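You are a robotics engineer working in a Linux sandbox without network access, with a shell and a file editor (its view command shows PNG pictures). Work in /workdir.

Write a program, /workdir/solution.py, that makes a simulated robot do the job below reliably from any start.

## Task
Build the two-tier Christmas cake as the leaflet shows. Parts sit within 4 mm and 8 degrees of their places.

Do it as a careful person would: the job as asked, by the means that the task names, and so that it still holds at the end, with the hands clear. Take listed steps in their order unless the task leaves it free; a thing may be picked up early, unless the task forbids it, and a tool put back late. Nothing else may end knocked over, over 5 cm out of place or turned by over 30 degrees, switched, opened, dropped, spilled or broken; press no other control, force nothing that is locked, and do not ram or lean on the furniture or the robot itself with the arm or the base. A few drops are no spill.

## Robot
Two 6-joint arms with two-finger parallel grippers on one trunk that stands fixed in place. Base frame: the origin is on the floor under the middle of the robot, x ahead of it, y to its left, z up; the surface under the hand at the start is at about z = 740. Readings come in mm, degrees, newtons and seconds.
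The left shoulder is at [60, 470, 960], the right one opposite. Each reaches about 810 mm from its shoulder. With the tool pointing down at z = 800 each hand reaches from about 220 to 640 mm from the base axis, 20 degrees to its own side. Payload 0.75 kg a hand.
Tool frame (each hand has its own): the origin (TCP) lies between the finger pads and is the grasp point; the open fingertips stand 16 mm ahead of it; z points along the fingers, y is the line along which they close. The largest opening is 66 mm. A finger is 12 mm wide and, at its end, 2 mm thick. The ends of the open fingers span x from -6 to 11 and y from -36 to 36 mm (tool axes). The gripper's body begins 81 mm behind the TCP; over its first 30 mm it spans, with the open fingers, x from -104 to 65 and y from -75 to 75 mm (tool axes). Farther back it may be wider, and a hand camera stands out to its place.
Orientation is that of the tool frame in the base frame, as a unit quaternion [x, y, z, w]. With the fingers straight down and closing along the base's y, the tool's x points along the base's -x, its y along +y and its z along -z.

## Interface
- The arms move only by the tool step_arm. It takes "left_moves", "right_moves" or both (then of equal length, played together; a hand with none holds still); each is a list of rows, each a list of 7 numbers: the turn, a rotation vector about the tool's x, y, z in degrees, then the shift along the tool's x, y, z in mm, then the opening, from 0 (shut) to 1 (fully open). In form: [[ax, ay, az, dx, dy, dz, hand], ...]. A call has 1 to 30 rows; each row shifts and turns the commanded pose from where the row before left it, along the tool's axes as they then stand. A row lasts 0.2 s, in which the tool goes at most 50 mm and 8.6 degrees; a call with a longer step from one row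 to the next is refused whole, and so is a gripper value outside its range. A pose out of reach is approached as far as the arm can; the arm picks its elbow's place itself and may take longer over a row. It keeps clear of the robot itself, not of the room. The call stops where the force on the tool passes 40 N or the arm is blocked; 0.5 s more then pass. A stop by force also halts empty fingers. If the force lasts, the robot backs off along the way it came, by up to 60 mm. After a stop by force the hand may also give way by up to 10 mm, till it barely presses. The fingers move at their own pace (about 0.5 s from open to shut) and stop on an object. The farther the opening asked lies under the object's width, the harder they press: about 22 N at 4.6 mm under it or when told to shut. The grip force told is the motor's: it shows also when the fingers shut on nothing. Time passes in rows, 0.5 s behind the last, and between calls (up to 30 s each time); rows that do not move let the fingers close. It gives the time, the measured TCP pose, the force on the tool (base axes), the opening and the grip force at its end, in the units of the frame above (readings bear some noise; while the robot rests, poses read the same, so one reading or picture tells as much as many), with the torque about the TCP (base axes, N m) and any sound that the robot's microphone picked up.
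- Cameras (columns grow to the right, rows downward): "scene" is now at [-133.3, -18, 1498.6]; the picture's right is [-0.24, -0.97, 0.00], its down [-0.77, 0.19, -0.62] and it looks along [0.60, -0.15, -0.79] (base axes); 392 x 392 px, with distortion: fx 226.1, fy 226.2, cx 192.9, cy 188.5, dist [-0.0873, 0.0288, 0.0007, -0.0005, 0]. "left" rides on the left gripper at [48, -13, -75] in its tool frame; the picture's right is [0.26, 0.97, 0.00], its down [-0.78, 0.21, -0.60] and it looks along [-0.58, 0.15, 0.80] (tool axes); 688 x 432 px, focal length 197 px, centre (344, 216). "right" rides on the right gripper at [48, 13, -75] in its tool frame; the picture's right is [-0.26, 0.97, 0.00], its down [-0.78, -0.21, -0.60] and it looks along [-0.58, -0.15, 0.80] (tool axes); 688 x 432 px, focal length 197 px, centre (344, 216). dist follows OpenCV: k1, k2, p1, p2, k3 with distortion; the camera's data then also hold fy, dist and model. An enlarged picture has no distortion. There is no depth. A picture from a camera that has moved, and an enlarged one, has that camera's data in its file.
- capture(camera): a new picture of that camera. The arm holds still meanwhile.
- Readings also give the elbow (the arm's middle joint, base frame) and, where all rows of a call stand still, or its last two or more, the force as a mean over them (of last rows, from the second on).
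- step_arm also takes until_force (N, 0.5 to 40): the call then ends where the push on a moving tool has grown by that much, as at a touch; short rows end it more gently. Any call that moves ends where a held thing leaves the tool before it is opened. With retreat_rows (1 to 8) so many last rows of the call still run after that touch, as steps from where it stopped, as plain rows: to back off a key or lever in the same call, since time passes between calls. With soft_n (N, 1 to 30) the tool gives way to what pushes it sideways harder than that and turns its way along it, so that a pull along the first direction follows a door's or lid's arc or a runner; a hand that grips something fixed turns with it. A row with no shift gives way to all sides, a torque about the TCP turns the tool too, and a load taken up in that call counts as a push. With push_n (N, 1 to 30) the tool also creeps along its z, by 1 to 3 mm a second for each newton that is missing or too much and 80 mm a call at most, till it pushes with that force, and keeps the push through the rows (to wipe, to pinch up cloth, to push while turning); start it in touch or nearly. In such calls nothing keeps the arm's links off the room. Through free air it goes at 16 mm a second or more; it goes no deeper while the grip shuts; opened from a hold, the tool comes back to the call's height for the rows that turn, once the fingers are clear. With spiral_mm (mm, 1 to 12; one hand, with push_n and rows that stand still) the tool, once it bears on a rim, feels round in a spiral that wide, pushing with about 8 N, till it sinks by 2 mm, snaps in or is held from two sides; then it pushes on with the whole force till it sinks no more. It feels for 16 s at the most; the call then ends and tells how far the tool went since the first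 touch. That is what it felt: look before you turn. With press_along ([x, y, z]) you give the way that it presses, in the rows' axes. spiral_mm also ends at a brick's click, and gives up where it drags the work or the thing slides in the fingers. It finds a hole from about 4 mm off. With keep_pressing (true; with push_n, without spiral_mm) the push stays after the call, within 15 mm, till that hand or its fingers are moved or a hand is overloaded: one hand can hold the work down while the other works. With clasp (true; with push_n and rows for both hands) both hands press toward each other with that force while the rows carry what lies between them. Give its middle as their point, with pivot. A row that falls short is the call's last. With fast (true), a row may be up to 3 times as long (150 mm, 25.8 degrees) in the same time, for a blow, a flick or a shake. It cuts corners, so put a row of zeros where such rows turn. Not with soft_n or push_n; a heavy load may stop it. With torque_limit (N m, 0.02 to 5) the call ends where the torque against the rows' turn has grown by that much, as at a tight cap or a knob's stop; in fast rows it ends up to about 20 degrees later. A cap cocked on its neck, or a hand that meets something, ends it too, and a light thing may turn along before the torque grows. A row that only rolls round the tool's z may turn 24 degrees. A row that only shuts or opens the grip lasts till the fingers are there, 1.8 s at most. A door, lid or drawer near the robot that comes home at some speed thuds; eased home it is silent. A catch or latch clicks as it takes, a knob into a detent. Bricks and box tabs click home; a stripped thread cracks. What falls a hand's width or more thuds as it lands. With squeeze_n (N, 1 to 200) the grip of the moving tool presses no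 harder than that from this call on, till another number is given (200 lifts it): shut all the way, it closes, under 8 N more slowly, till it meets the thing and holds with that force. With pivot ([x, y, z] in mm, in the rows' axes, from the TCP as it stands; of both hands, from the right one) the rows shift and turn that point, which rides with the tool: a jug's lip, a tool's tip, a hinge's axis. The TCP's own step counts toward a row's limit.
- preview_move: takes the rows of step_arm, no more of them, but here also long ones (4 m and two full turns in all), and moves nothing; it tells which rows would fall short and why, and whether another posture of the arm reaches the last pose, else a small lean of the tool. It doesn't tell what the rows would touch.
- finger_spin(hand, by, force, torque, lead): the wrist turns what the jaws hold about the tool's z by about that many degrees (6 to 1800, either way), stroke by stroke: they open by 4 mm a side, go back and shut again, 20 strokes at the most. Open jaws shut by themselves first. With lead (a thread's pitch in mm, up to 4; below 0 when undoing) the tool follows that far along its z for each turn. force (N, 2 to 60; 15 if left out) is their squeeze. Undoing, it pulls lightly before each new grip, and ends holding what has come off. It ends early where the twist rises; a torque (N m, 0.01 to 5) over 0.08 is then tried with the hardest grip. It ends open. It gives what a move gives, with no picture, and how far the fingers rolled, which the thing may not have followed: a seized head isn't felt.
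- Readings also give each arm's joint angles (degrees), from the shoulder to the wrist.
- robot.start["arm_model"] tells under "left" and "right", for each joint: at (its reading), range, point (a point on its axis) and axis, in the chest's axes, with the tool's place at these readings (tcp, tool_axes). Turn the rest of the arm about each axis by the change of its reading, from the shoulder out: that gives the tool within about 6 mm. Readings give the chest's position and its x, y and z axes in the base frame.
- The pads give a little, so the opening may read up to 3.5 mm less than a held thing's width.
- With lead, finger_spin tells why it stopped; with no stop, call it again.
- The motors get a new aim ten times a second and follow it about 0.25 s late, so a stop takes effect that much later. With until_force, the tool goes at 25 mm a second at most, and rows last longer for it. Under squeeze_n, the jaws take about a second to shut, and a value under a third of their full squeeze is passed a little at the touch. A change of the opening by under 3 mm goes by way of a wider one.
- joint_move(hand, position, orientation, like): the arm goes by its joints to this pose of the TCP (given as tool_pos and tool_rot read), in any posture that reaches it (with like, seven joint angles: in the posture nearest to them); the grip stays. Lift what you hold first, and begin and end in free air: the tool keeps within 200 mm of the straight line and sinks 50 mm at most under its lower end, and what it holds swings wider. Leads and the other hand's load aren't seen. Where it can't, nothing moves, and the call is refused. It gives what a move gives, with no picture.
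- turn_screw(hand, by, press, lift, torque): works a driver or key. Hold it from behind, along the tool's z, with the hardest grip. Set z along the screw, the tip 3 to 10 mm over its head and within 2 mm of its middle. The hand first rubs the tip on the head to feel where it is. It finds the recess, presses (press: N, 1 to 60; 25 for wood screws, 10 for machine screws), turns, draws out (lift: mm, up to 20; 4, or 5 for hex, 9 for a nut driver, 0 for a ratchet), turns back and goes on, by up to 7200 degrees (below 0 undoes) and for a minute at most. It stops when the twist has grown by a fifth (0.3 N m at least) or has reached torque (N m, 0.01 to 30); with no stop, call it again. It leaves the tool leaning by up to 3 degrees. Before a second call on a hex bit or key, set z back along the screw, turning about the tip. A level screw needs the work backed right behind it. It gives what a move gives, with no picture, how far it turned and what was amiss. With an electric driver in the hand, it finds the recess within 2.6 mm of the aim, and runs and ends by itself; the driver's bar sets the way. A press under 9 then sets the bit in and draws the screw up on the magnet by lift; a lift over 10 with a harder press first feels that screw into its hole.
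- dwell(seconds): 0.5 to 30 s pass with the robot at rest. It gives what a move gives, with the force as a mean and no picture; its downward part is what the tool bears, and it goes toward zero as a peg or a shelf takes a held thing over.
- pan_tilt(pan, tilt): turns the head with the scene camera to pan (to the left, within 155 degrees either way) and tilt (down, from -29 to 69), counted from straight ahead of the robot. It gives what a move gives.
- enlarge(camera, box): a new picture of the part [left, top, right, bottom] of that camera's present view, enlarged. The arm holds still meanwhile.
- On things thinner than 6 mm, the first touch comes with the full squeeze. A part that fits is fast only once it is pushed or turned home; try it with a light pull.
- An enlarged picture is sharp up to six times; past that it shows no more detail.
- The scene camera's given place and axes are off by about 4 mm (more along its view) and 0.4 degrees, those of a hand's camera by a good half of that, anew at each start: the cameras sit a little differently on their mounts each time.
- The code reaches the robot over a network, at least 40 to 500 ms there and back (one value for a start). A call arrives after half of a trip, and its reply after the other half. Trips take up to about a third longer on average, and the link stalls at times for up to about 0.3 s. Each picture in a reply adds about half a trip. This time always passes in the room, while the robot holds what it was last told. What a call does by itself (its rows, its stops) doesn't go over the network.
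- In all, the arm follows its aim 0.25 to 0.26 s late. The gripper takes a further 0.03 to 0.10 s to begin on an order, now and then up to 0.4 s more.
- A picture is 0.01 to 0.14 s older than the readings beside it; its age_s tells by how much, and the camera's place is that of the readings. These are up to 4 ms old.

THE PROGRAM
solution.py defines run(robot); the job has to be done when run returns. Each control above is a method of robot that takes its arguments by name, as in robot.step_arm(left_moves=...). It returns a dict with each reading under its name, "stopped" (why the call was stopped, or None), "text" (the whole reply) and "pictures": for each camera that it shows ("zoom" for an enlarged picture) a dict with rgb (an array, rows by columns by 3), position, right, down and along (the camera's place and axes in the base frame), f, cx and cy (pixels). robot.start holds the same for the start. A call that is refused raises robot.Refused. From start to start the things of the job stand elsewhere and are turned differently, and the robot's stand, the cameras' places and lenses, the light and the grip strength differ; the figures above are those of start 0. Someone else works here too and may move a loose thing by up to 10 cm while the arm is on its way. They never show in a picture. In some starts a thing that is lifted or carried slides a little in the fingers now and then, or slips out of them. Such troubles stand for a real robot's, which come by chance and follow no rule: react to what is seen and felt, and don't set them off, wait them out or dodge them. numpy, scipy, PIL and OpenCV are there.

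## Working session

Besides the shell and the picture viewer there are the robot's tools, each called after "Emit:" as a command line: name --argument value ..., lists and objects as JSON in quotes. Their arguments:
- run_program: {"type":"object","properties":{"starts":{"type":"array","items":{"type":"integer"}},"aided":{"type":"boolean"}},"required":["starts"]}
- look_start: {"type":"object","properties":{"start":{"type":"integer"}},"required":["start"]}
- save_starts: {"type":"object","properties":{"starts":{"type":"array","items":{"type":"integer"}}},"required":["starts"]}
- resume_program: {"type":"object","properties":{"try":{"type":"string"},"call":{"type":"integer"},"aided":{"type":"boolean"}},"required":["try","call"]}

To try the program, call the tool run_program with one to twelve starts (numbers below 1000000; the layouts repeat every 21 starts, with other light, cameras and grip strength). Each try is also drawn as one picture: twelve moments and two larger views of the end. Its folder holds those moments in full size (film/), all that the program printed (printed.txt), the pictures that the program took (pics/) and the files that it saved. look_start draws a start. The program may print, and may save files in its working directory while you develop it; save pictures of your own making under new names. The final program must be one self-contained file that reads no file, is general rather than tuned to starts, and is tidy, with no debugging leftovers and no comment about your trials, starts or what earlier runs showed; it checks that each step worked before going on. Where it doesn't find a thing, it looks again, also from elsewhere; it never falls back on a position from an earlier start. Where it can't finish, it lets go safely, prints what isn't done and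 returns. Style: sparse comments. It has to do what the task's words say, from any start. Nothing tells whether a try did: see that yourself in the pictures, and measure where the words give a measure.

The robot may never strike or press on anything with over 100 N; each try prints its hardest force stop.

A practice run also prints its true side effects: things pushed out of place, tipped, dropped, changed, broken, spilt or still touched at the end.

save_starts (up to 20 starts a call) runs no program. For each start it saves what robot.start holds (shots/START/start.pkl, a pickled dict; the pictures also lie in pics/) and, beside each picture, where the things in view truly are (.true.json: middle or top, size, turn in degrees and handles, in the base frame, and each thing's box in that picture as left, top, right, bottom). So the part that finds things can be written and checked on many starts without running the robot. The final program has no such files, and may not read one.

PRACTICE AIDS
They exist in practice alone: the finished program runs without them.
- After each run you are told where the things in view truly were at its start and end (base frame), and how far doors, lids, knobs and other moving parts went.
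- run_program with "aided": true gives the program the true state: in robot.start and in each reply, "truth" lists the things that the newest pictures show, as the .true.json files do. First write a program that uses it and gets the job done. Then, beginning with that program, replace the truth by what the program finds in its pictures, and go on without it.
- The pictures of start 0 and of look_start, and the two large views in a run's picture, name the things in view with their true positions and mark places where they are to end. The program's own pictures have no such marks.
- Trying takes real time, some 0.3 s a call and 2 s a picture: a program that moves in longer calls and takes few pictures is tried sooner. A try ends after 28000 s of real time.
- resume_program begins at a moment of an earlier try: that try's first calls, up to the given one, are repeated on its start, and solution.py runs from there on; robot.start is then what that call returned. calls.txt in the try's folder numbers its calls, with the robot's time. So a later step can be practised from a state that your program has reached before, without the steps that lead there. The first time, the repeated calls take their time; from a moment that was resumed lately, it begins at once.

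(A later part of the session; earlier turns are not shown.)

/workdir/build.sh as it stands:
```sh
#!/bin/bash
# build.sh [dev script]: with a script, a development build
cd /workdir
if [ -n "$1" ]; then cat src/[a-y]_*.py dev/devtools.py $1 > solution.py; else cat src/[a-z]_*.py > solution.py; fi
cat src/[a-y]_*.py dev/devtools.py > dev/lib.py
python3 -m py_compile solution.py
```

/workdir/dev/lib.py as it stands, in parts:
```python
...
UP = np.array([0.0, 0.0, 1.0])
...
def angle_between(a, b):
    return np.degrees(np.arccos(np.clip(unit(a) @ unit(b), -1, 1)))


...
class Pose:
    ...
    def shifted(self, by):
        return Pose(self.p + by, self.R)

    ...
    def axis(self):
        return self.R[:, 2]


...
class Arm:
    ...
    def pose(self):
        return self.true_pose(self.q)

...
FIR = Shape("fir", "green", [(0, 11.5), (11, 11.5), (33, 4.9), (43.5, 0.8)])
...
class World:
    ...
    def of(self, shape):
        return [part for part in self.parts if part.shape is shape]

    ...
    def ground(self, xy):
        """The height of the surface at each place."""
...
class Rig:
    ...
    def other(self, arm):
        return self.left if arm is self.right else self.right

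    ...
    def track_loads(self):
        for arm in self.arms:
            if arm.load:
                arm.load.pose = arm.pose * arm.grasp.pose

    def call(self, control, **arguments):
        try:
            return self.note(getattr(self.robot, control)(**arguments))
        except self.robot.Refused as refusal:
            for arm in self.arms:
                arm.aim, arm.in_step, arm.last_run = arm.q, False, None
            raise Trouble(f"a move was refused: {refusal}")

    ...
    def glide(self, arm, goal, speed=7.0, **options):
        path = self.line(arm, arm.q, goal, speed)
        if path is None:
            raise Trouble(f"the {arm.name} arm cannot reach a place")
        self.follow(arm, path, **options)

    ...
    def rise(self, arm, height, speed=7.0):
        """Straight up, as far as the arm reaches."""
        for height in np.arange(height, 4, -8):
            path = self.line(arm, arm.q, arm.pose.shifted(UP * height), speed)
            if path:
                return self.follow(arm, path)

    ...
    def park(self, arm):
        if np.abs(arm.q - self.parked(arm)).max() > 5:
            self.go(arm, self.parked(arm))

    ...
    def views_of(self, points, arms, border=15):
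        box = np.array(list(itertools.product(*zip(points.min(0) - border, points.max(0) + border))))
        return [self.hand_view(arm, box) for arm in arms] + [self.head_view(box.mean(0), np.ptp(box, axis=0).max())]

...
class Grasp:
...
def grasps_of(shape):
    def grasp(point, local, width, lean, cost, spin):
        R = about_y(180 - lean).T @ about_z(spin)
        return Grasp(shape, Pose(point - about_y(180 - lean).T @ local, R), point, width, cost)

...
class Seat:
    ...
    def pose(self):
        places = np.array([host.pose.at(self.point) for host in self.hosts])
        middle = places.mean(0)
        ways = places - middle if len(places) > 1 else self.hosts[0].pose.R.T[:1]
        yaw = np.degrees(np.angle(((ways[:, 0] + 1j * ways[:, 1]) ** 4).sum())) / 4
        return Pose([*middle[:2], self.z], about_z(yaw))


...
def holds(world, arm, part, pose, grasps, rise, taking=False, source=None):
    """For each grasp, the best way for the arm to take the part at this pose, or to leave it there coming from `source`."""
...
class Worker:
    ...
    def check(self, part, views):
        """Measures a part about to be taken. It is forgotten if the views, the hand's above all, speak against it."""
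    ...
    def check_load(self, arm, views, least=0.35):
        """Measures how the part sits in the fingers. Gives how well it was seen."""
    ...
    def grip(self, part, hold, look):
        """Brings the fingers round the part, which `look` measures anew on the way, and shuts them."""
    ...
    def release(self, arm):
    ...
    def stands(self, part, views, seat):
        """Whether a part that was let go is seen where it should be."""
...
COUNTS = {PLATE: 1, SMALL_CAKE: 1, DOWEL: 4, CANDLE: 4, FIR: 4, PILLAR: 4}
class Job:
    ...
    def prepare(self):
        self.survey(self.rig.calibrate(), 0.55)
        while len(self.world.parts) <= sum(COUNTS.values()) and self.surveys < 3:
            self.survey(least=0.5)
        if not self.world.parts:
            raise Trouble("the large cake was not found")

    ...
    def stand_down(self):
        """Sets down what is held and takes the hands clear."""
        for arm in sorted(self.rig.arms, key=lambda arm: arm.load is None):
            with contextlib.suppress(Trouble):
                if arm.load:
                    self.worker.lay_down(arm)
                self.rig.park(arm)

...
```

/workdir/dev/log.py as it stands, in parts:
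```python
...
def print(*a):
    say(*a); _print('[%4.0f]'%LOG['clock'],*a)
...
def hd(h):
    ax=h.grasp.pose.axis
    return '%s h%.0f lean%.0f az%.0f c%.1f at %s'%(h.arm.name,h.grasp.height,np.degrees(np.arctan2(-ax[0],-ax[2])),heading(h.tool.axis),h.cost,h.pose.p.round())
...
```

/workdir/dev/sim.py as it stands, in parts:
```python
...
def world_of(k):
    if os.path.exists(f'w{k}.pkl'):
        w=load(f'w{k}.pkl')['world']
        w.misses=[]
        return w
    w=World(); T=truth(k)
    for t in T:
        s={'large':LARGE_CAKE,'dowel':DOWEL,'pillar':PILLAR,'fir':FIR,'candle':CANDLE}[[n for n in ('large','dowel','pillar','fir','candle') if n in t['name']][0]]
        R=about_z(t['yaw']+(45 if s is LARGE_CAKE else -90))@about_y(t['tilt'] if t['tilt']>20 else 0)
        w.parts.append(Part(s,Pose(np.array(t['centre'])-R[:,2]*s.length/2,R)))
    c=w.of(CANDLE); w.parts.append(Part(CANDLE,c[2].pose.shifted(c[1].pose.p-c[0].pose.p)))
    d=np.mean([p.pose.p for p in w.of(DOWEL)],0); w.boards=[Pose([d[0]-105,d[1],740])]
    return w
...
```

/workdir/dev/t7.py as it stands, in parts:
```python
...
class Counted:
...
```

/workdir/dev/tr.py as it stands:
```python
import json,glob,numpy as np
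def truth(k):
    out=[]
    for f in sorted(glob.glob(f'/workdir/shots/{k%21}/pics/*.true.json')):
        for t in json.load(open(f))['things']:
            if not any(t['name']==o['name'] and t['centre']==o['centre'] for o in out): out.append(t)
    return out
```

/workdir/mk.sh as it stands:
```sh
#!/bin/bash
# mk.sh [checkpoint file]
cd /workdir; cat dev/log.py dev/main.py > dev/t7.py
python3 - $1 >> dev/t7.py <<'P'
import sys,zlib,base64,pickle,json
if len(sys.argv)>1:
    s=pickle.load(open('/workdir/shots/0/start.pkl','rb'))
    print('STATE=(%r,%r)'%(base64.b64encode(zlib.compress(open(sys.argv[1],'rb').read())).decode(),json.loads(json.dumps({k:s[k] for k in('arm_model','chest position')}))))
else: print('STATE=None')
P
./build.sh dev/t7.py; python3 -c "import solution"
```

```bash
cd /workdir; cat src/g_plan.py
```

```text
# ---------------------------------------------------------------- choosing grasps and ways

PAD, TIP = np.array([3.5, 0, 7]), np.array([4, 0, 11])
SPINS, QUARTERS = np.arange(0, 360, 10), np.arange(0, 360, 90)
MEETING = Pose([370, 0, 910])
HOVER = 9.0
CONE_SQUEEZE = 4  # A hard grip squeezes a cone out of the fingers.
# The point of the fingers, its height on the part, the part's width there, the leans from its axis, a cost.
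PINCHES = {
    DOWEL: [(point, h, 12, leans, cost + (h < 70)) for h in (45, 60, 75, 90, 105, 117)
            for point, leans, cost in ((PAD, (30, 45, 60), 0), (PAD, (15, 75, 90), 0.7), (TIP, (50, 75, 90), 2))],
    PILLAR: [(PAD, 17, 21.5, (30, 38), 0.5), (PAD, 20, 21.5, (45, 52), 0), (PAD, 25, 21.5, (60, 75, 90), 0),
             (PAD, 32, 21.5, (60, 75, 90), 0.5), (TIP, 22, 21.5, (45, 52, 60, 75, 90), 1.5), (TIP, 47, 27, (0, 15, 30, 45), 3)],
    FIR: [(PAD, 13, 23, (0, 10, 20, 30, 40, 48, 55, 62, 70, 80, 90), 0), (TIP, 9, 23, (48, 55, 62, 70, 85), 1),
          (TIP, 6, 23, (100, 115, 130, 145), 1),
          (TIP, 21, 19, (0, 10, 20, 30, 40, 50, 60, 70, 80), 2.5), (TIP, 28, 14, (0, 10, 20, 30, 40, 50, 60, 70, 80), 4)],
    CANDLE: [(point, h, 11, leans, cost) for h in (28, 38, 48, 54)
             for point, leans, cost in ((PAD, (15, 30, 45, 60), 0), (PAD, (0, 75, 90), 0.7), (TIP, (75, 90, 110, 130), 2))],
    PLATE: [(PAD, 15.5, 16, (0,), 0), (PAD, 16.5, 16, (10, 20), 0.3), (PAD, 17, 16, (30,), 1)],
}


class Grasp:
    """A part's pose in the tool's frame, the openings to take and to leave it, and the tool's way to it."""

    def __init__(self, shape, pose, point, width, cost=0.0):
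        self.shape, self.pose, self.point, self.width, self.cost = shape, pose, point, width, cost
        heights, self.height = np.arange(0, shape.length), pose.local(point)[2]
        x, _, z = pose.at(np.outer(heights, UP)).T
        between, above = (np.abs(x - point[0]) < 14 - 0.4 * z) & (z < 15), heights > self.height
        self.wide, self.loose = (min(2 * shape.radius_at(heights[where]).max(initial=width / 2) + play, OPENING)
                                 for where, play in ((between, 9 if point is TIP else 14), (between | above, 6)))
        skin = pose.at(shape.skin)
        self.way = [UP * (skin[np.abs(skin[:, 0] - point[0]) < 22, 2].min(initial=0) - 36)]
        self.way_out = [np.zeros(3)]
        self.squeeze = CONE_SQUEEZE if shape is FIR and self.height > 16 else 200
        if shape is SMALL_CAKE:
            ahead = unit(UP - pose.axis * pose.axis[2]) * 14
            self.way, self.way_out = [ahead + pose.axis * 62, ahead], [ahead]

    def at(self, pose):
        return Grasp(self.shape, pose, self.point, self.width)


@functools.cache
def grasps_of(shape):
    def grasp(point, local, width, lean, cost, spin):
        R = about_y(180 - lean).T @ about_z(spin)
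        return Grasp(shape, Pose(point - about_y(180 - lean).T @ local, R), point, width, cost)

    if shape is SMALL_CAKE:
        # Wider than the jaws open, it is wedged where the fingers part toward their roots.
        return [grasp(np.array([-29, 0, -55]), [-6, 0, 38], OPENING, -48, 0, spin) for spin in SPINS]
    grasps = [grasp(point, [0, 0, height], width, lean * side, cost + (side < 0) * 0.8, spin)
              for point, height, width, leans, cost in PINCHES[shape] for lean in leans for side in (1, -1)[:1 + (lean > 0)]
              for spin in (SPINS if shape is PLATE else [0])]
    body = np.concatenate([RAIL, CAMERA, CAMERA * [1, -1, 1], CAMERA_BOX])
    return [g for g in grasps if shape.distance(g.pose.local(body)).min() > 10]


def strain(q):
    """A cost of postures near the joints' ends and singular places; infinite beyond."""
    cost = (2 * ramp(q[..., 4], 28, 3) ** 2 + ramp(q[..., 4], 105, 123) + 8 * ramp(q[..., 2], 42, 17) ** 3
            + ramp(q[..., 1], 60, 70) + 2 * ramp(np.abs(q[..., 3]), 60, 168) + ramp(np.abs(q[..., 5]), 130, 172))
    return np.where(np.all((q > JOINT_LOW) & (q < JOINT_HIGH), -1), cost, np.inf)


def tool_poses(pose, grasps, spins):
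    """Places and axes of the tool, for each grasp and each spin about the part's axis."""
    spun = pose.R @ np.array([about_z(spin) for spin in spins])
    inverse = [grasp.pose.inv() for grasp in grasps]
    return (pose.p + np.einsum("sij,gj->gsi", spun, np.array([i.p for i in inverse])),
            spun @ np.array([i.R for i in inverse])[:, None])


class Seat:
    """Where a part belongs: at height z over a point of its hosts. It slides on over the last `entry` mm."""

    def __init__(self, shape, hosts, point, z, entry):
        self.shape, self.hosts, self.point, self.z, self.entry = shape, hosts, point, z, entry
        self.part = None

    @property
    def pose(self):
        places = np.array([host.pose.at(self.point) for host in self.hosts])
        middle = places.mean(0)
        ways = places - middle if len(places) > 1 else self.hosts[0].pose.R.T[:1]
        yaw = np.degrees(np.angle(((ways[:, 0] + 1j * ways[:, 1]) ** 4).sum())) / 4
        return Pose([*middle[:2], self.z], about_z(yaw))


Hold = namedtuple("Hold", "cost arm grasp pose tool", defaults=[np.inf, None, None, None, None])
Way = namedtuple("Way", "cost kind hold taker", defaults=[np.inf, None, None, None])


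def cheapest(options, nothing):
    return min(options, key=lambda option: option.cost, default=nothing)


def carries(arm, a, b):
    """Whether the wrist lets the tool go from one pose to the other with its load kept level."""
    a, b = (pose.shifted(UP * (max(a.p[2], b.p[2]) + 40 - pose.p[2])) for pose in (a, b))
    poses = [a.toward(b, t) for t in np.linspace(0, 1, 25)]
    q = arm.readings(np.array([pose.p for pose in poses]), np.array([pose.R for pose in poses]))[:, 3:]
    return not (np.any((q < JOINT_LOW[3:] + 5) | (q > JOINT_HIGH[3:] - 5)) or np.any(np.abs(np.diff(q, axis=0)) > 30))


def holds(world, arm, part, pose, grasps, rise, taking=False, source=None):
    """For each grasp, the best way for the arm to take the part at this pose, or to leave it there coming from `source`."""
    spins = SPINS if not part.shape.marks else [0] if taking else QUARTERS
    p, R = tool_poses(pose, grasps, spins)
    ways = np.array([grasp.way if taking else grasp.way_out for grasp in grasps])
    stops = [p] + [p + np.einsum("gsij,gj->gsi", R, way) for way in np.moveaxis(ways, 1, 0) if way.any()]
    q = arm.readings(np.array(stops + [p + UP * rise]), R)
    slant = np.abs(R[..., 2, 1])
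    cost = (strain(q[0]) + strain(q[1:]).max(0) / 2 + 8 * slant
            + np.where((np.abs(q - q[0]).max((0, -1)) < 45) & (slant < 0.55), 0, np.inf))
    for miss in world.misses:
        cost += (size_of(p - miss.p) < 30) * (3 + 5 * (R[..., 2] @ miss.axis > 0.93))
    found = []
    for i, grasp in enumerate(grasps):
        ok = np.flatnonzero(np.isfinite(cost[i]))
        if len(ok):
            hand = arm.hand(grasp.wide if taking else grasp.loose) @ R[i, ok].transpose(0, 2, 1)
            points = np.concatenate([hand + stop[i, ok, None] for stop in stops], 1)
            room = world.room(points, part, flats=2.5).min(1)
            cost[i, ok] += np.where(room > 0.5, 9 * ramp(room, 13, 0) ** 2, np.inf)
        if source is not None and part.shape.marks:
            cost[i, [k for k in ok if not carries(arm, source, Pose(p[i, k], R[i, k]))]] = np.inf
        best = np.argmin(cost[i])
        found.append(Hold(cost[i, best], arm, grasp, pose.spun(spins[best]), Pose(p[i, best], R[i, best])))
    return found


def rests(rig, shape):
    """Poses in which a part can be set down on a free place, near both arms."""
    world, poses = rig.world, []
    xy = np.mgrid[310:520:6, -200:220:6].reshape(2, -1).T.astype(float)
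    ground = world.ground(xy)
    others = cKDTree(np.concatenate([part.skin[:, :2] for part in world.parts if all(part is not arm.load for arm in rig.arms)]))
    far = np.max([size_of(xy - arm.shoulder[:2]) for arm in rig.arms], 0)
    for tilt, rise, _ in [rest for rest in RESTS.get(shape, [(0, 0, None)]) if rest[1] >= 0]:
        reach, chosen = max(shape.length / 2 * (tilt > 0) + 18, shape.radius + 4), []
        ring = np.array([about_z(a)[:2, 0] * reach for a in range(0, 360, 30)])
        near, wide = (world.ground((xy[:, None] + k * ring).reshape(-1, 2)).reshape(len(xy), -1) - ground[:, None] for k in (1, 2))
        room = others.query(xy)[0] - reach
        free = (near == 0).all(1) & (ground <= BOARD_TOP) & (room > 6)
        for i in np.argsort(0.25 * far - np.minimum(room, 50) - 20 * (wide < 0).any(1)):
            if len(chosen) < 8 and free[i] and all(size_of(xy[i] - pose.p[:2]) > 55 for pose in chosen):
                for R in [about_z(yaw) @ about_y(tilt) for yaw in (QUARTERS if tilt else [0])]:
                    chosen.append(Pose([*(xy[i] - R[:2, 2] * shape.length / 2), ground[i] + rise], R))
        poses += chosen
    return poses


class Planner:
    """Finds how a part gets to a seat: straight, from hand to hand, or set down and taken up anew."""

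    def __init__(self, rig, seat):
        self.rig, self.world, self.seat, self.shape = rig, rig.world, seat, seat.shape
        self.grasps = grasps_of(self.shape)
        self.blank = Part(self.shape, MEETING)
        self.direct = {arm: self.to_seat(arm, self.blank, self.grasps) for arm in rig.arms}

    def to_seat(self, arm, part, grasps, source=None):
        drops = {0: 0, 3: 2, 6: 5} if self.shape is FIR else {0: 0}
        found = [[hold._replace(cost=hold.cost + cost) for hold in
                  holds(self.world, arm, part, self.seat.pose.shifted(UP * drop), grasps, self.seat.entry + HOVER + 5, source=source)]
                 for drop, cost in drops.items()]
        return [cheapest(options, None) for options in zip(*found)]

    def takes(self, arm, part, pose):
        """The best hold on a part for each grasp; a lying part with like ends may be taken either way."""
        poses = [pose]
        if self.shape in (DOWEL, PILLAR) and abs(pose.axis[2]) < 0.5:
            poses.append(pose * Pose([0, 0, self.shape.length], about_y(180)))
        found = [holds(self.world, arm, part, pose, self.grasps, 30, taking=True) for pose in poses]
        return [cheapest(options, None) for options in zip(*found)]

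    def relays(self):
        """Places to set the part down, each with the cost from there on."""
        places = []
        for pose in [] if self.shape.marks else rests(self.rig, self.shape):
            cost = min((take.cost + take.grasp.cost + put.cost for arm in self.rig.arms if self.can_seat(arm)
                        for take, put in zip(self.takes(arm, self.blank, pose), self.direct[arm])), default=np.inf)
            places.append((cost + 4 + 6 * (pose.axis[2] < 0.5), pose))
        return sorted((place for place in places if np.isfinite(place[0])), key=lambda place: place[0])

    def can_seat(self, arm):
        return np.isfinite(cheapest(self.direct[arm], None).cost)

    def meeting(self, arm, grasp):
        """The cheapest way to hand the part over in the air."""
        def stances(arm, grasp):
            p, R = tool_poses(MEETING, [grasp], SPINS)
            cost = strain(arm.readings(p[0], R[0])) + 3 * (1 - arm.side * unit(R[0, :, :2, 2])[:, 1])
            return [Hold(cost[i], arm, grasp, MEETING.spun(SPINS[i]), Pose(p[0, i], R[0, i])) for i in np.argsort(cost)[:4:3]]

        other, best = self.rig.other(arm), Way()
        givers = [(give, cKDTree(give.tool.at(arm.hand(grasp.wide)))) for give in stances(arm, grasp)]
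        for put in sorted(self.direct[other], key=lambda put: put.cost + put.grasp.cost):
            base = put.cost + put.grasp.cost + 3
            if base < best.cost and abs(put.grasp.height - grasp.height) > 19:
                for (give, tree), take in itertools.product(givers, stances(other, put.grasp)):
                    gap = tree.query(take.tool.at(other.hand(put.grasp.wide)), distance_upper_bound=30)[0].min()
                    cost = base + (give.cost + take.cost) / 2 + 9 * ramp(gap, 22, 6) ** 2
                    if gap > 7 and cost < best.cost:
                        best = Way(cost, "hand over", give, take)
        return best

    def ways(self, arm, part, grasps, direct, enough=4.0):
        """For each grasp of this arm, the best way on."""
        ways = [Way(put.cost, "seat", put) for put in direct]
        if cheapest(ways, Way()).cost > enough and self.shape in (DOWEL, CANDLE):
            ways = [cheapest([way, self.meeting(arm, grasp)], None) for way, grasp in zip(ways, grasps)]
        for onward, pose in self.relays if cheapest(ways, Way()).cost > enough + 6 * (self.shape in (DOWEL, CANDLE)) else []:
            if onward < cheapest(ways, Way()).cost + 3:
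                puts = holds(self.world, arm, part, pose, grasps, 30)
                ways = [cheapest([way, Way(put.cost + onward, "set down", put)], None) for way, put in zip(ways, puts)]
        return ways

    def way_on(self, arm):
        return self.ways(arm, arm.load, [arm.grasp], self.to_seat(arm, arm.load, [arm.grasp], arm.pose))[0]

    def pick(self, parts):
        """The best part to fetch, and the hold on it."""
        options = []
        for arm, part in itertools.product(self.rig.arms, parts):
            options += [(take.cost + take.grasp.cost, part, take, put)
                        for take, put in zip(self.takes(arm, part, part.pose), self.direct[arm]) if np.isfinite(take.cost)]
        best = np.inf, None, None
        for cost, part, take, put in sorted(options, key=lambda option: option[0] + option[3].cost):
            if cost + put.cost < best[0]:
                put, = self.to_seat(take.arm, part, [take.grasp], take.tool)
                best = min(best, (cost + put.cost, part, take), key=lambda option: option[0])
        for cost, part, take, _ in sorted(options, key=lambda option: option[0]):
            if cost + 4 < best[0]:
                best = min(best, (cost + self.detour(take.arm, take.grasp), part, take), key=lambda option: option[0])
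        return best

    @functools.cache
    def detour(self, arm, grasp):
        return self.ways(arm, self.blank, [grasp], [Hold()])[0].cost


def viewpoints(rig, arm, tools, target):
    """Joint angles from which an arm sees the target well, and leaves it in the head's sight,
    while the other works at these tool poses."""
    world, other, options = rig.world, rig.other(arm), []
    busy = cKDTree(np.concatenate([other.body(q) for q in [other.q, *map(other.joints_for, tools)] if q is not None]))
    across = (tools[0] if tools else other.pose).R[:, 1]
    for azimuth, elevation, distance in itertools.product(range(0, 360, 12), (22, 34, 48), (200, 260, 330)):
        R, sight = tool_axes(azimuth, 79 - elevation), tool_axes(azimuth, 90 - elevation)[:, 2]
        eye = target - sight * distance
        q = arm.readings(eye - R @ arm.mount.p, R)
        options.append((strain(q) + distance / 90 + elevation / 30 + 3 * (1 - abs(unit(R[:, 0] * [1, 1, 0]) @ across)), q, eye))
    found, ray = [], unit(rig.head.pose.p - target)
    for cost, q, eye in sorted(options, key=lambda option: option[0]):
        if len(found) == 45 or not np.isfinite(cost):
            break
        body = arm.body(q)
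        if world.room(body).min() > 22 and busy.query(body, distance_upper_bound=50)[0].min() > 38:
            hidden = world.hides(other.load)(target + np.outer([4, 10, 18, 26], UP), eye).mean()
            found.append((cost + 6 * hidden + 2 * ramp(size_of(np.cross(body - target, ray)).min(), 70, 10), q))
    return [q for _, q in sorted(found, key=lambda option: option[0])]
```

```bash
cd /workdir; sed -i 's/w.misses=\[\]/w.misses=[]; w.phantoms=[]/' dev/sim.py; ./mk.sh; nproc; cd dev; for k in 6 12 20 25 3 18; do python3 fp.py 020 $k & done; wait
```

```text
2
020/20 B2 D3 25s | d 0.82 0.74 0.75 0.69 | c 0.91 0.92 0.84 0.85 | f 0.96 0.75 0.81 0.94 | p 0.81 0.82 0.88 0.75 rej0.40
020/6 B2 D3 36s | d 0.88 0.91 0.66 0.76 | c 0.81 0.87 0.83 0.87 | f 0.85 0.81 0.81 rej0.16 | p 0.95 0.93 0.86 0.96 rej0.23
020/12 B2 D3 37s | d 0.81 0.81 0.81 0.73 | c 0.84 0.88 0.89 0.82 | f 0.87 0.82 0.78 0.71 rej0.18 | p 0.82 0.78 0.87 0.65 rej0.32
020/25 B2 D3 54s | d 0.82 0.81 0.63 0.83 | c 0.78 0.84 0.84 0.86 | f 0.83 0.84 0.85 0.77 | p 0.79 0.88 0.84 0.55(e29 t0 [658. -34. 765.] slr [0.98 0.14  nan]) rej0.53
020/3 B2 D3 71s | d 0.59 0.72 0.76 0.72 rej0.55 | c 0.87 0.84 0.80 0.86 | f 0.93 0.74 0.80 0.69 | p 0.88 0.90 0.94 0.78 rej0.30
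020/18 B2 D3 73s | d 0.73 0.73 0.60 0.75 rej0.55 | c 0.86 0.88 0.91 0.86 | f 0.98 0.95 0.85 0.90 | p 0.90 0.94 0.81 0.76
```

```bash
cd /workdir; cat src/e_world.py src/d_shapes.py
```

```text
# ---------------------------------------------------------------- what stands on the counter

BOARD_TOP, BOARD_HALF, CAKE_TOP = COUNTER + 18, np.array([145, 111, 18]), COUNTER + 76
STAND = 178.0, 848.0  # The arms keep out of the robot's own stand: below this x and z.
VOXEL, VOXEL_CORNER, VOXEL_COUNT = 8.0, np.array([330.0, -660.0, COUNTER + 4]), (62, 158, 42)
# How a loose part may rest: its tilt, the height of its foot over the ground, the heights at which its colour shows.
RESTS = {DOWEL: [(0, -15, (60, 122)), (90, 6, (5, 123))], CANDLE: [(0, -15, (27, 57)), (92.6, 8.2, (25, 57))],
         PILLAR: [(0, 0, (4, 46)), (90, 13.5, (3, 47))], FIR: [(0, 0, (3, 28)), (109, 14.5, (3, 30))]}


class Part:
    def __init__(self, shape, pose):
        self.shape, self.pose, self.seat = shape, pose, None

    @property
    def middle(self):
        return self.pose.at([0, 0, self.shape.length / 2])

    @property
    def top(self):
        return self.pose.at([0, 0, self.shape.length])

    @property
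    def skin(self):
        return self.pose.at(self.shape.skin)

    @property
    def tilt(self):
        return angle_between(self.pose.axis, UP)

    def overlaps(self, other):
        core = self.pose.at(np.outer(np.linspace(0.3, 0.9, 7), [0, 0, self.shape.length]))
        return other.shape.distance(other.pose.local(core)).min() < 2


def dark_spots(view):
    """Middles and areas of the compact dark spots on white, in pixels."""
    low = view.soft.min(2)
    around = cv2.morphologyEx(low, cv2.MORPH_CLOSE, np.ones((29, 29), np.uint8))
    dark = (low < 0.72 * around) & (around > 0.55 * view.bright) & (view.open > 0)
    _, _, stats, middles = cv2.connectedComponentsWithStats(dark.astype(np.uint8))
    compact = stats[1:, 4] > 0.55 * stats[1:, 2] * stats[1:, 3]
    return middles[1:][compact], stats[1:, 4][compact]


def best_views(views, point):
    """The sharpest views of a point: one from the head, three from the hands."""
    def sharpness(view):
        return view.f / size_of(view.pose.p - point) * view.shows(point + 25 * np.r_[np.eye(3), -np.eye(3)]).mean() ** 2

    ranked = sorted((v for v in views if v.shows(point)), key=sharpness, reverse=True)
    return [v for v in ranked if v.camera == "scene"][:1] + [v for v in ranked if v.camera != "scene"][:3]


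def bar_score(shape, band, feet, axis, views):
    """How much the views show a bar of the shape's colour and width from each foot along the axis."""
    heights = np.linspace(*band, 5)
    radii = shape.radius_at(heights)[:, None]
    total, weight = np.zeros((2, 2, len(feet)))
    for view in views:
        line = feet[:, None] + heights[:, None] * axis
        shown = view.shows(line).mean(1)
        use = shown > 0.7
        if use.any():
            line = line[use]
            side = unit(np.cross(axis, line - view.pose.p))
            score = 1.0
            for sign in (-1, 1):
                inner, outer = (sample(view.soft, view.project(line + sign * side * r)) for r in (0.55 * radii, radii + 4))
                step = size_of(inner - outer) / (25 + 0.35 * size_of(inner))
                score = np.minimum(score, tint(inner, shape.colour, view.bright) * ramp(step, 0.05, 0.6))
            total[int(view.camera == "scene"), use] += score.mean(1)
            weight[int(view.camera == "scene"), use] += 1
    return (total[0] + total[1] / np.maximum(weight[1], 1)) / (weight[0] + (weight[1] > 0) + 0.4)


class World:
    def __init__(self):
        self.parts, self.boards, self.clutter = [], [], None
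        self.misses, self.phantoms = [], []  # Tool poses that failed; parts that a closer look did not bear out.

    def of(self, shape):
        return [part for part in self.parts if part.shape is shape]

    @property
    def stack(self):
        """The large cake and what is built on it."""
        return [part for part in self.parts if part.seat or part.shape is LARGE_CAKE]

    def room(self, points, skip=None, flats=1.0, clutter=True):
        """Each point's distance from the things. That from the counter and the boards counts `flats` times."""
        flat = points.reshape(-1, 3)
        x, y, z = np.ascontiguousarray(flat.T)
        room = z - COUNTER
        low = np.flatnonzero(z < BOARD_TOP + FAR)
        for pose in self.boards:
            out = np.abs(pose.local(flat[low])) - BOARD_HALF
            room[low] = np.minimum(room[low], size_of(np.maximum(out, 0)) + np.minimum(out.max(1), 0))
        room = np.minimum(room * flats, FAR)
        for part in self.parts:
            if part is not skip:
                skin = part.skin
                a, b = skin.min(0) - FAR, skin.max(0) + FAR
                near = np.flatnonzero((z < b[2]) & (y > a[1]) & (y < b[1]) & (x > a[0]) & (x < b[0]))
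                if len(near):
                    room[near] = np.minimum(room[near], part.shape.distance(part.pose.local(flat[near])))
        if clutter:
            room = np.minimum(room, np.hypot(np.maximum(x - STAND[0], 0), np.maximum(z - STAND[1], 0)))
        if clutter and self.clutter is not None:
            cell = [np.clip((v - c) / VOXEL + 0.5, 0, n - 1).astype(int) for v, c, n in zip((x, y, z), VOXEL_CORNER, VOXEL_COUNT)]
            room = np.minimum(room, self.clutter[tuple(cell)])
        return room.reshape(points.shape[:-1])

    def hides(self, skip=None):
        def hidden(points, eye):
            steps = np.r_[0:30:3, 30:190:5]
            rays = points[:, None] + unit(eye - points)[:, None] * steps[:, None]
            return (self.room(rays, skip, clutter=False) < np.minimum(steps / 15 - 0.9, 1.2)).any(1)

        return hidden

    def ground(self, xy):
        """The height of the surface at each place."""
        z = np.full(len(xy), COUNTER)
        for pose in self.boards:
            z[(np.abs((xy - pose.p[:2]) @ pose.R[:2, :2]) < BOARD_HALF[:2]).all(1)] = BOARD_TOP
        for part in self.parts:
            for shape, radius, height in ((LARGE_CAKE, 91, 76), (PLATE, 76, 4), (SMALL_CAKE, 40, 50)):
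                if part.shape is shape:
                    on = size_of(xy - part.pose.p[:2]) < radius
                    z[on] = np.maximum(z[on], part.pose.p[2] + height)
        return z

    def find_boards(self, views):
        votes, count = np.zeros((2, *MAP_SHAPE), np.float32)
        for group in [[v for v in views if v.camera == "scene"]] + [[v] for v in views if v.camera != "scene"]:
            rgb, seen = mosaic(group, BOARD_TOP)
            rgb, bright = cv2.blur(rgb, (3, 3)) * group[0].gains, group[0].bright
            votes, count = votes + seen * tint(rgb, "wood", bright) * ramp(rgb[..., 0] / bright, 0.3, 0.5), count + seen
        wood, sides = (votes / np.maximum(count, 1)).astype(np.float32), 2 * BOARD_HALF[:2]
        self.boards = []
        for _ in range(2):
            fits = []
            for angle in np.arange(-90, 90, 1.5):
                frame = np.c_[about_z(-angle)[:2, :2] * 2, [0, 0]]
                frame[:, 2] = np.array(MAP_SHAPE[::-1]) / 2 - frame[:, :2] @ [350, 350]
                level = cv2.warpAffine(wood, frame, (700, 700), flags=cv2.WARP_INVERSE_MAP)
                inner, outer = (cv2.boxFilter(level, -1, tuple(sides[::-1] // 2 + rim), normalize=False) for rim in (0, 16))
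                _, score, _, pixel = cv2.minMaxLoc(2 * inner - outer)
                fits.append((score, Pose([*(MAP_CORNER + (frame @ [*pixel, 1])[::-1]), COUNTER], about_z(angle))))
            score, pose = max(fits, key=lambda fit: fit[0])
            if score > 0.2 * sides.prod() / 4:
                self.boards.append(pose)
                corners = pose.at((BOARD_HALF + 10) * [[1, 1, 0], [1, -1, 0], [-1, -1, 0], [-1, 1, 0]])[:, :2] - MAP_CORNER
                cv2.fillConvexPoly(wood, corners[:, ::-1].astype(np.int32), 0)

    def find_disc(self, shape, views):
        """Finds a cake or the plate by its square of holes."""
        hole, place = shape.marks[0]
        radius, guesses = place.p[0], []
        for view in views:
            pixels, areas = dark_spots(view)
            for ground in (COUNTER, BOARD_TOP):
                spots = view.on_level(pixels, ground + place.p[2])
                ratio = areas * (size_of(spots - view.pose.p) / view.f / hole.radius) ** 2 / np.pi
                spots = spots[(ratio > 0.25) & (ratio < 3)][:, :2]
                for a, b in itertools.combinations(spots, 2):
                    middle, arm = (a + b) / 2, (a - b) / 2
                    if abs(size_of(arm) - radius) < 0.4 + radius / 40:
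                        others = [size_of(spots - middle - s * arm[::-1] * [-1, 1]).min() < 2.2 for s in (-1, 1)]
                        if any(others) and self.ground(middle[None])[0] == ground:
                            guesses.append((sum(others), Pose([*middle, ground], about_z(heading(arm) % 90))))
        tried, fits = [], []
        for _, pose in sorted(guesses, key=lambda guess: -guess[0]):
            if len(tried) < 8 and all(size_of(pose.p - p) > 5 for p in tried):
                tried.append(pose.p)
                pose, met = fit_pose(shape, pose, best_views(views, pose.at([0, 0, place.p[2]])), [2, 2, 0.2, 0.1, 0.1, 2],
                                     self.hides())
                fits.append((agreement(met), pose))
        quality, pose = max(fits, key=lambda fit: fit[0], default=(0, None))
        if quality > 0.45:
            self.parts.append(Part(shape, pose))

    def guesses(self, shape, rest, views):
        """Parts resting in this way that the views may show, the likeliest first."""
        tilt, rise, band = rest
        xy = np.mgrid[225:740:3, -650:440:3].reshape(2, -1).T.astype(float)
        ground, centre, guesses = self.ground(xy), np.mean(band), []
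        places = np.c_[xy, ground + rise + centre * np.cos(np.radians(tilt))][(rise >= 0) | (ground == BOARD_TOP)]
        coloured, seen = np.zeros((2, len(places)))
        for view in views:
            share = cv2.dilate(tint(view.soft, shape.colour, view.bright), np.ones((9, 9), np.uint8))
            shown = view.shows(places)
            coloured, seen = coloured + shown * sample(share, view.project(places)), seen + shown
        places = places[coloured > 0.3 * np.maximum(seen, 1)]
        places = places[self.room(places, clutter=False) > 2]
        yaws = {DOWEL: range(0, 180, 4), PILLAR: range(0, 180, 15)}.get(shape, range(0, 360, 15))
        for R in [about_z(yaw) @ about_y(tilt) for yaw in yaws] if tilt else [np.eye(3)]:
            feet = places - centre * R[:, 2]
            score = bar_score(shape, band, feet, R[:, 2], views)
            guesses += [(score[i], Pose(feet[i], R)) for i in np.argsort(-score)[:100 if tilt else 900] if score[i] > 0.15]
        return [Part(shape, pose) for _, pose in sorted(guesses, key=lambda guess: -guess[0])]

    def quality(self, part, band, views, met):
        """How well the views bear out a part at its pose."""
        line = part.pose.at(np.outer(np.linspace(*band, 5), UP))
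        clear = [view for view in views if self.hides(part)(line, view.pose.p).mean() < 0.3]
        bar = bar_score(part.shape, band, part.pose.p[None], part.pose.axis, clear)[0]
        return agreement(met) * min(1, 0.3 + 1.4 * bar) * min(1, 0.5 + 0.25 * np.isfinite(met).sum())

    def find_parts(self, shape, views, wanted, least):
        """Searches every surface for loose parts: standing, lying, or propped on something."""
        def best(least):
            chosen = []
            for quality, part in sorted(fits, key=lambda fit: -fit[0]):
                if quality > least and not any(part.overlaps(other) for other in self.parts + chosen):
                    chosen.append(part)
            return chosen[:wanted]

        fits = []
        standing, lying = RESTS[shape]
        for rest, tries, handicap, sink, sway in ((standing, 45, 0, 0.5, 2.5 if shape is CANDLE else 0.5),
                                                  (lying, 25, 0.08, 0.5, 0.5), (lying, 14, 0.16, 6, 9)):
            tried, sure = [], best(0.62)
            for guess in self.guesses(shape, rest, views) if len(sure) < wanted else []:
                if len(tried) == tries or len(sure) == wanted:
                    break
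                if any(guess.overlaps(other) for other in sure) or any(
                        size_of(guess.middle - o.middle) < (22 if rest[0] else 8) and guess.pose.axis @ o.pose.axis > 0 for o in tried):
                    continue
                near = best_views(views, guess.middle)
                pose, met = fit_pose(shape, guess.pose, near, [3, 3, sink, sway, sway, 6 if rest[0] else 0.1], self.hides())
                part = Part(shape, pose)
                refuted = sum(other.shape is shape and part.overlaps(other) for other in self.phantoms)
                fits.append((self.quality(part, rest[2], near, met) - handicap - 0.15 * refuted, part))
                tried, sure = tried + [guess], best(0.62)
        self.parts += best(least)

    def find_clutter(self, views):
        """Whatever else hides the counter from every camera is something to keep away from."""
        self.clutter = None
        cells = np.moveaxis(np.indices(VOXEL_COUNT), 0, -1) * VOXEL + VOXEL_CORNER
        solid, seen = np.ones(VOXEL_COUNT, bool), np.zeros(VOXEL_COUNT, bool)
        for view in views:
            high, low = (f(cv2.blur(view.soft, (5, 5)), 2) for f in (np.max, np.min))
            stone = (high - low < 0.35 * high + 6) & (low < 0.55 * view.bright)
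            shown = view.shows(cells)
            solid &= ~(shown & (sample(stone.astype(np.uint8), view.project(cells)) > 0))
            seen |= shown
        known = self.ground(cells[:, :, 0, :2].reshape(-1, 2)).reshape(VOXEL_COUNT[:2]) > COUNTER
        known = ndimage.binary_dilation(known, np.ones((3, 3)), 3) | (self.room(cells[:, :, 1] + [0, 0, 20]) < 14)
        footing = ndimage.binary_opening(solid[..., 0] & seen[..., 0] & ~known, np.ones((2, 2)))
        solid = np.logical_and.accumulate(solid, 2) & footing[..., None]
        solid[[0, -1]], solid[:, [0, -1]], solid[..., -1] = False, False, False
        if solid.any():
            self.clutter = ndimage.distance_transform_edt(~solid) * VOXEL - VOXEL / 2
            self.clutter[0] = np.maximum(self.clutter[0], FAR)


# ---------------------------------------------------------------- round shapes and their outlines in pictures

FAR = 30.0


class Shape:
    """A body of revolution. The profile lists (height, radius) from the foot up; marks are holes in it.
    One of several colours shows as its coats, each up to its own height."""

    def __init__(self, name, colour, profile, marks=(), coats=(), up_to=np.inf):
        self.name, self.colour, self.marks, self.up_to = name, colour, marks, up_to
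        self.pieces = [(coat, STILL) for coat in coats or [self]] + list(marks)
        self.profile = np.array(profile, float)
        self.length, self.radius = self.profile.max(0)
        self.corners = np.array([(profile[0][0], 0), *profile, (profile[-1][0], 0)], float)
        run = np.diff(self.corners, axis=0)
        self.normals = unit(np.c_[-run[:, 1], run[:, 0]])
        solid = np.zeros((int(2 * self.length + 4 * FAR) + 8, int(2 * self.radius + 2 * FAR) + 8), np.uint8)
        cv2.fillPoly(solid, [np.round(2 * (self.corners + [FAR, 0]))[:, ::-1].astype(np.int32)], 1)
        self.depths = (ndimage.distance_transform_edt(1 - solid) - np.maximum(ndimage.distance_transform_edt(solid) - 1, 0)) / 2
        self.skin = np.array([[r * np.cos(a), r * np.sin(a), h]
                              for p, o in zip(self.corners, self.corners[1:])
                              for h, r in np.linspace(p, o, int(size_of(o - p) / 14) + 2)[1:]
                              for a in np.linspace(0, 2 * np.pi, int(r / 2) + 2)[1:]])

    def radius_at(self, h):
        return np.interp(h, *self.profile.T, left=0, right=0)

    def distance(self, local):
        rows = np.clip(2 * (local[..., 2] + FAR) + 0.5, 0, self.depths.shape[0] - 1).astype(int)
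        cols = np.minimum(2 * np.hypot(local[..., 0], local[..., 1]) + 0.5, self.depths.shape[1] - 1).astype(int)
        return self.depths[rows, cols]

    def outline(self, pose, eye):
        """Points of the outline seen from the eye, with their outward normals."""
        e = pose.local(eye)
        far, spacing = np.hypot(e[0], e[1]), np.clip(self.radius / 5, 1.2, 6)
        lead = self.normals[:, 0] * (e[2] - self.corners[:-1, 0]) - self.normals[:, 1] * self.corners[:-1, 1]
        rows = []
        for i, (nh, nr) in enumerate(self.normals):
            a, b = self.corners[i:i + 2]
            if abs(lead[i]) < nr * far:
                count = round(size_of(b - a) / max(spacing, 2))
                for t, side in itertools.product((np.arange(count) + 0.5) / max(count, 1), (-1, 1)):
                    rows.append([[*(a + t * (b - a)), nh, nr, side * np.arccos(-lead[i] / (nr * far))]])
            if i and np.linalg.det(self.normals[i - 1:i + 1]) < 0:
                psi = np.linspace(0, 2 * np.pi, int(2 * np.pi * a[1] / spacing) + 4)[1:]
                facing = self.normals[i - 1:i + 1, 1] * far * np.cos(psi)[:, None] + lead[i - 1:i + 1]
                rim = facing.prod(1) < 0
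                normal = unit(np.abs(facing[rim, ::-1]) @ self.normals[i - 1:i + 1])
                rows.append(np.c_[np.tile(a, (rim.sum(), 1)), normal, psi[rim]])
        h, r, nh, nr, psi = np.concatenate(rows).T
        psi = psi + np.arctan2(e[1], e[0])
        points = np.c_[r * np.cos(psi), r * np.sin(psi), h]
        normals = np.c_[nr * np.cos(psi), nr * np.sin(psi), nh]
        probe = (points + 0.8 * normals)[:, None] + unit(points - e)[:, None] * np.linspace(-50, 50, 51)[:, None]
        clear = (np.hypot(probe[..., 0], probe[..., 1]) >= self.radius_at(probe[..., 2])).all(1) & (h <= self.up_to)
        return pose.at(points[clear]), normals[clear] @ pose.R.T


def edge_lines(view, colour, points, normals, reach):
    """Along each normal: the offsets, how much each looks like the rim of a thing of that colour, the contrast."""
    window = max(1.5 * np.median(view.pose.local(points)[:, 2]) / view.f, min(reach / 6, 2), 0.45)
    step = window / 3
    count = int(max(reach, window) / step) + 1
    pixels = view.project(points[:, None] + normals[:, None] * ((np.arange(-count - 3, count + 3) + 0.5) * step)[:, None])
    rgb = sample(view.soft, pixels)
    rgb = (rgb[:, :-2] + rgb[:, 1:-1] + rgb[:, 2:]) / 3
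    inner, outer = rgb[:, :-3], rgb[:, 3:]
    contrast = size_of(inner - outer)
    share = tint(rgb, colour, view.bright)
    within = np.pad(share, ((0, 0), (1, 0)), "edge")[:, :-4]
    beyond = np.pad(share, ((0, 0), (0, 1)), "edge")[:, 4:]
    likeness = ramp(contrast / (25 + 0.35 * size_of(rgb).mean(1, keepdims=True)), 0.06, 0.4) * (0.3 + 0.7 * within) * (1 - 0.5 * beyond)
    valid = sample(view.open, pixels)
    likeness *= (contrast >= ndimage.maximum_filter1d(contrast, 3)) & (ndimage.minimum_filter1d(valid, 7)[:, 2:-3] > 0)
    return np.arange(-count, count + 1) * step, likeness, contrast


def fit_motion(bodies, views, doubt, pivot, axes=np.eye(3)):
    """Moves bodies (shape, pose, what hides it) as one till their outlines lie on the pictures' edges. The doubt (three
    shifts, three turns) tells how far they may be off. Gives the motion and, for each view, the share of outline met."""
    pieces = [(piece, pose * place, hidden) for shape, pose, hidden in bodies for piece, place in shape.pieces]
    doubt, span = np.array(doubt, float), max(max(shape.length, shape.radius) for shape, _, _ in bodies)
    prior = np.diag(1 / np.concatenate([doubt, np.full(len(views), 0.25)]) ** 2)
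    wide = np.clip(2.2 * np.hypot(doubt[:3].max(), np.radians(doubt[3:].max()) * span * 0.7), 3, 25)
    x, motion, chance = np.zeros(6 + len(views)), STILL, np.random.default_rng(0)
    for reach, spread in ((wide, 1), (wide / 2 + 1, 0.4), (3, 0), (2, 0), (1.5, 0)):
        lines, met, seen, whole = [], *np.zeros((3, len(views)))
        for (i, view), (piece, pose, hidden) in itertools.product(enumerate(views), pieces):
            points, normals = piece.outline(motion * pose, view.pose.p)
            shown = view.shows(points) & ~hidden(points + normals, view.pose.p)
            seen[i], whole[i] = seen[i] + shown.sum(), whole[i] + len(points)
            if shown.any():
                points, normals = points[shown], normals[shown]
                slope = np.zeros((len(points), len(x)))
                slope[:, :3], slope[:, 6 + i] = normals @ axes, 1
                slope[:, 3:6] = np.radians(np.cross(points - pivot - axes @ x[:3], normals)) @ axes
                pixel = view.pose.local(points)[:, 2] / view.f
                lines.append((i, slope, pixel, *edge_lines(view, piece.colour, points, normals, reach)))
        if not lines:
            break
        if spread:
            trials = np.vstack([np.zeros(6), chance.normal(size=(2500, 6)) * doubt * spread])
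            score = -0.6 * (((trials + x[:6]) / doubt) ** 2).sum(1)
            for _, slope, _, offsets, likeness, _ in lines:
                step = offsets[1] - offsets[0]
                near = np.pad(likeness, ((0, 0), (1, 1)))
                near = sum(ndimage.maximum_filter1d(near, 2 * int(k / step + 0.5) + 1) for k in (0.7, 0.8 + reach / 12)) / 2
                near[:, [0, -1]] = 0
                index = np.clip((trials @ slope[:, :6].T - offsets[0]) / step + 1.5, 0, len(offsets) + 1).astype(int)
                score += near[np.arange(len(near)), index].sum(1)
            x[:6] += trials[np.argmax(score)]
        else:
            found = []
            for i, slope, pixel, offsets, likeness, contrast in lines:
                best = np.argmax((likeness * (1 - 0.5 * (offsets / offsets[-1]) ** 2))[:, 1:-1], 1) + 1
                before, peak, after = (contrast[np.arange(len(best)), best + k] for k in (-1, 0, 1))
                shift = np.clip((after - before) / np.maximum(4 * peak - 2 * before - 2 * after, 1e-3), -0.5, 0.5)
                offset, clear = offsets[best] + shift * (offsets[1] - offsets[0]), likeness[np.arange(len(best)), best]
                met[i] += (ramp(clear, 0.08, 0.45) * (np.abs(offset - x[6 + i]) < np.hypot(0.7 * pixel, 0.9))).sum()
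                found.append((slope, offset + slope[:, :6] @ x[:6], clear, np.hypot(0.5 * pixel, 0.3)))
            slope, aim, clear, noise = (np.concatenate(column) for column in zip(*found))
            for scale in (reach, reach / 2, reach / 3, reach / 3):
                weight = clear / (1 + ((aim - slope @ x) / np.hypot(scale, noise)) ** 2) ** 2 / (3 * noise) ** 2
                x = np.linalg.solve(slope.T * weight @ slope + prior, slope.T * weight @ aim)
        motion = STILL.turned(turn(axes @ x[3:6]), pivot).shifted(axes @ x[:3])
    return motion, np.where(seen > np.clip(0.12 * whole, 6, 14), met / np.maximum(seen, 1), np.nan)


def fit_pose(shape, pose, views, doubt, hidden, pivot=None, axes=np.eye(3)):
    pivot = pose.at([0, 0, shape.length / 2]) if pivot is None else pivot
    motion, met = fit_motion([(shape, pose, hidden)], views, doubt, pivot, axes)
    return motion * pose, met


def agreement(met):
    met = met[np.isfinite(met)]
    return met.mean() if len(met) else 0.0


def square(radius, z):
    return [Pose(about_z(a) @ [radius, 0, z]) for a in (0, 90, 180, 270)]


DOWEL_HOLE = Shape("hole", "hole", [(-0.9, 6.2), (-0.7, 6.2)])
PLATE_HOLE = Shape("hole", "hole", [(-0.5, 7.5), (-0.3, 7.5)])
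CANDLE_HOLE = Shape("hole", "hole", [(-1.2, 2.4), (-1.0, 2.4)])
DOWEL = Shape("dowel", "wood", [(0, 3.5), (2.5, 6), (125.5, 6), (128, 3.5)])
PILLAR = Shape("pillar", "white", [(0, 13.5), (4, 13.5), (4.1, 12), (7, 12), (7.1, 10.8),
                                   (42.9, 10.8), (43, 12), (45.9, 12), (46, 13.5), (50, 13.5)])
FIR = Shape("fir", "green", [(0, 11.5), (11, 11.5), (33, 4.9), (43.5, 0.8)])
HOLDER, WAX = [(0, 0.6), (3, 1.8), (17.5, 1.8), (17.6, 4.5), (19.5, 7.2), (22, 7.2)], [(22.1, 5.5), (59, 5.5), (66, 1.8)]
CANDLE = Shape("candle", "red", HOLDER + WAX, coats=[Shape("holder", "wood", HOLDER + WAX, up_to=22), Shape("wax", "red", WAX)])
PLATE = Shape("tier plate", "white", [(0, 76), (4, 76), (4.1, 8), (21, 8), (24, 5)], [(PLATE_HOLE, p) for p in square(58, 4)])
SMALL_CAKE = Shape("small cake", "any", [(0.4, 40.7), (47.5, 41.5), (50, 39)], [(CANDLE_HOLE, p) for p in square(26, 50)])
LARGE_CAKE = Shape("large cake", "any", [(1, 104.6), (11, 105.3), (11.1, 90), (73, 90.7), (76, 88.4)], [(DOWEL_HOLE, p) for p in square(58, 76)])
```

```bash
cd /workdir; cat dev/log.py > dev/sq.py; cat >> dev/sq.py <<'E'
def run(robot):
    job=Job(Counted(robot)); w=job.world; rig=job.rig; k=job.worker
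    job.prepare()
    print('parts',{s.name:len(w.of(s)) for s in COUNTS})
    for sq,hh in ((4,28),(200,28),(2,28),(8,28),(4,21),(200,21)):
        gs=[g for g in grasps_of(FIR) if abs(g.height-hh)<1 and g.pose.axis[0]<=0.01 and 25<angle_between(-g.pose.axis,UP)<65] or [g for g in grasps_of(FIR) if abs(g.height-hh)<1]
        for g in gs: g.squeeze=sq
        opts=[(h.cost,i,p,h) for i,p in enumerate(w.of(FIR)) if p.tilt<8 for arm in rig.arms for h in holds(w,arm,p,p.pose,gs,30,taking=True)]
        c,_,p,h=min(opts,key=lambda o:o[:2]); arm=h.arm
        try:
            rig.park(rig.other(arm))
            k.grip(p,h,lambda:k.check(p,rig.views_of(p.skin,[arm])))
            down=arm.pose; W=[arm.width]; arm.load,arm.grasp=p,h.grasp; rig.track_loads()
            rig.rise(arm,14,4); W.append(arm.width); F=[]
            for i in range(6):
                rig.glide(arm,arm.pose.shifted([0,(-1)**i*6,0]),4)
                r=rig.call('dwell',seconds=3); W.append(arm.width); F.append(r[arm.name+'_grip_force'])
            q=k.check_load(arm,rig.views_of(p.skin,[arm]))
            print('SQ',sq,hd(h),'widths',W,'F',F[:2],'height now %.1f q %.2f tilt %.1f'%(arm.grasp.height,q,p.tilt))
            rig.glide(arm,arm.pose.shifted([0,0,w.ground(p.pose.p[None,:2])[0]-p.pose.p[2]-0.5]),4)
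            k.release(arm)
            k.stands(p,rig.views_of(p.skin,[arm]),None)
        except Trouble as t:
            print('T',t); arm.load=None
            if p in w.parts: w.parts.remove(p)
    job.stand_down()
E
./build.sh dev/sq.py
```

```text
(no output)
```

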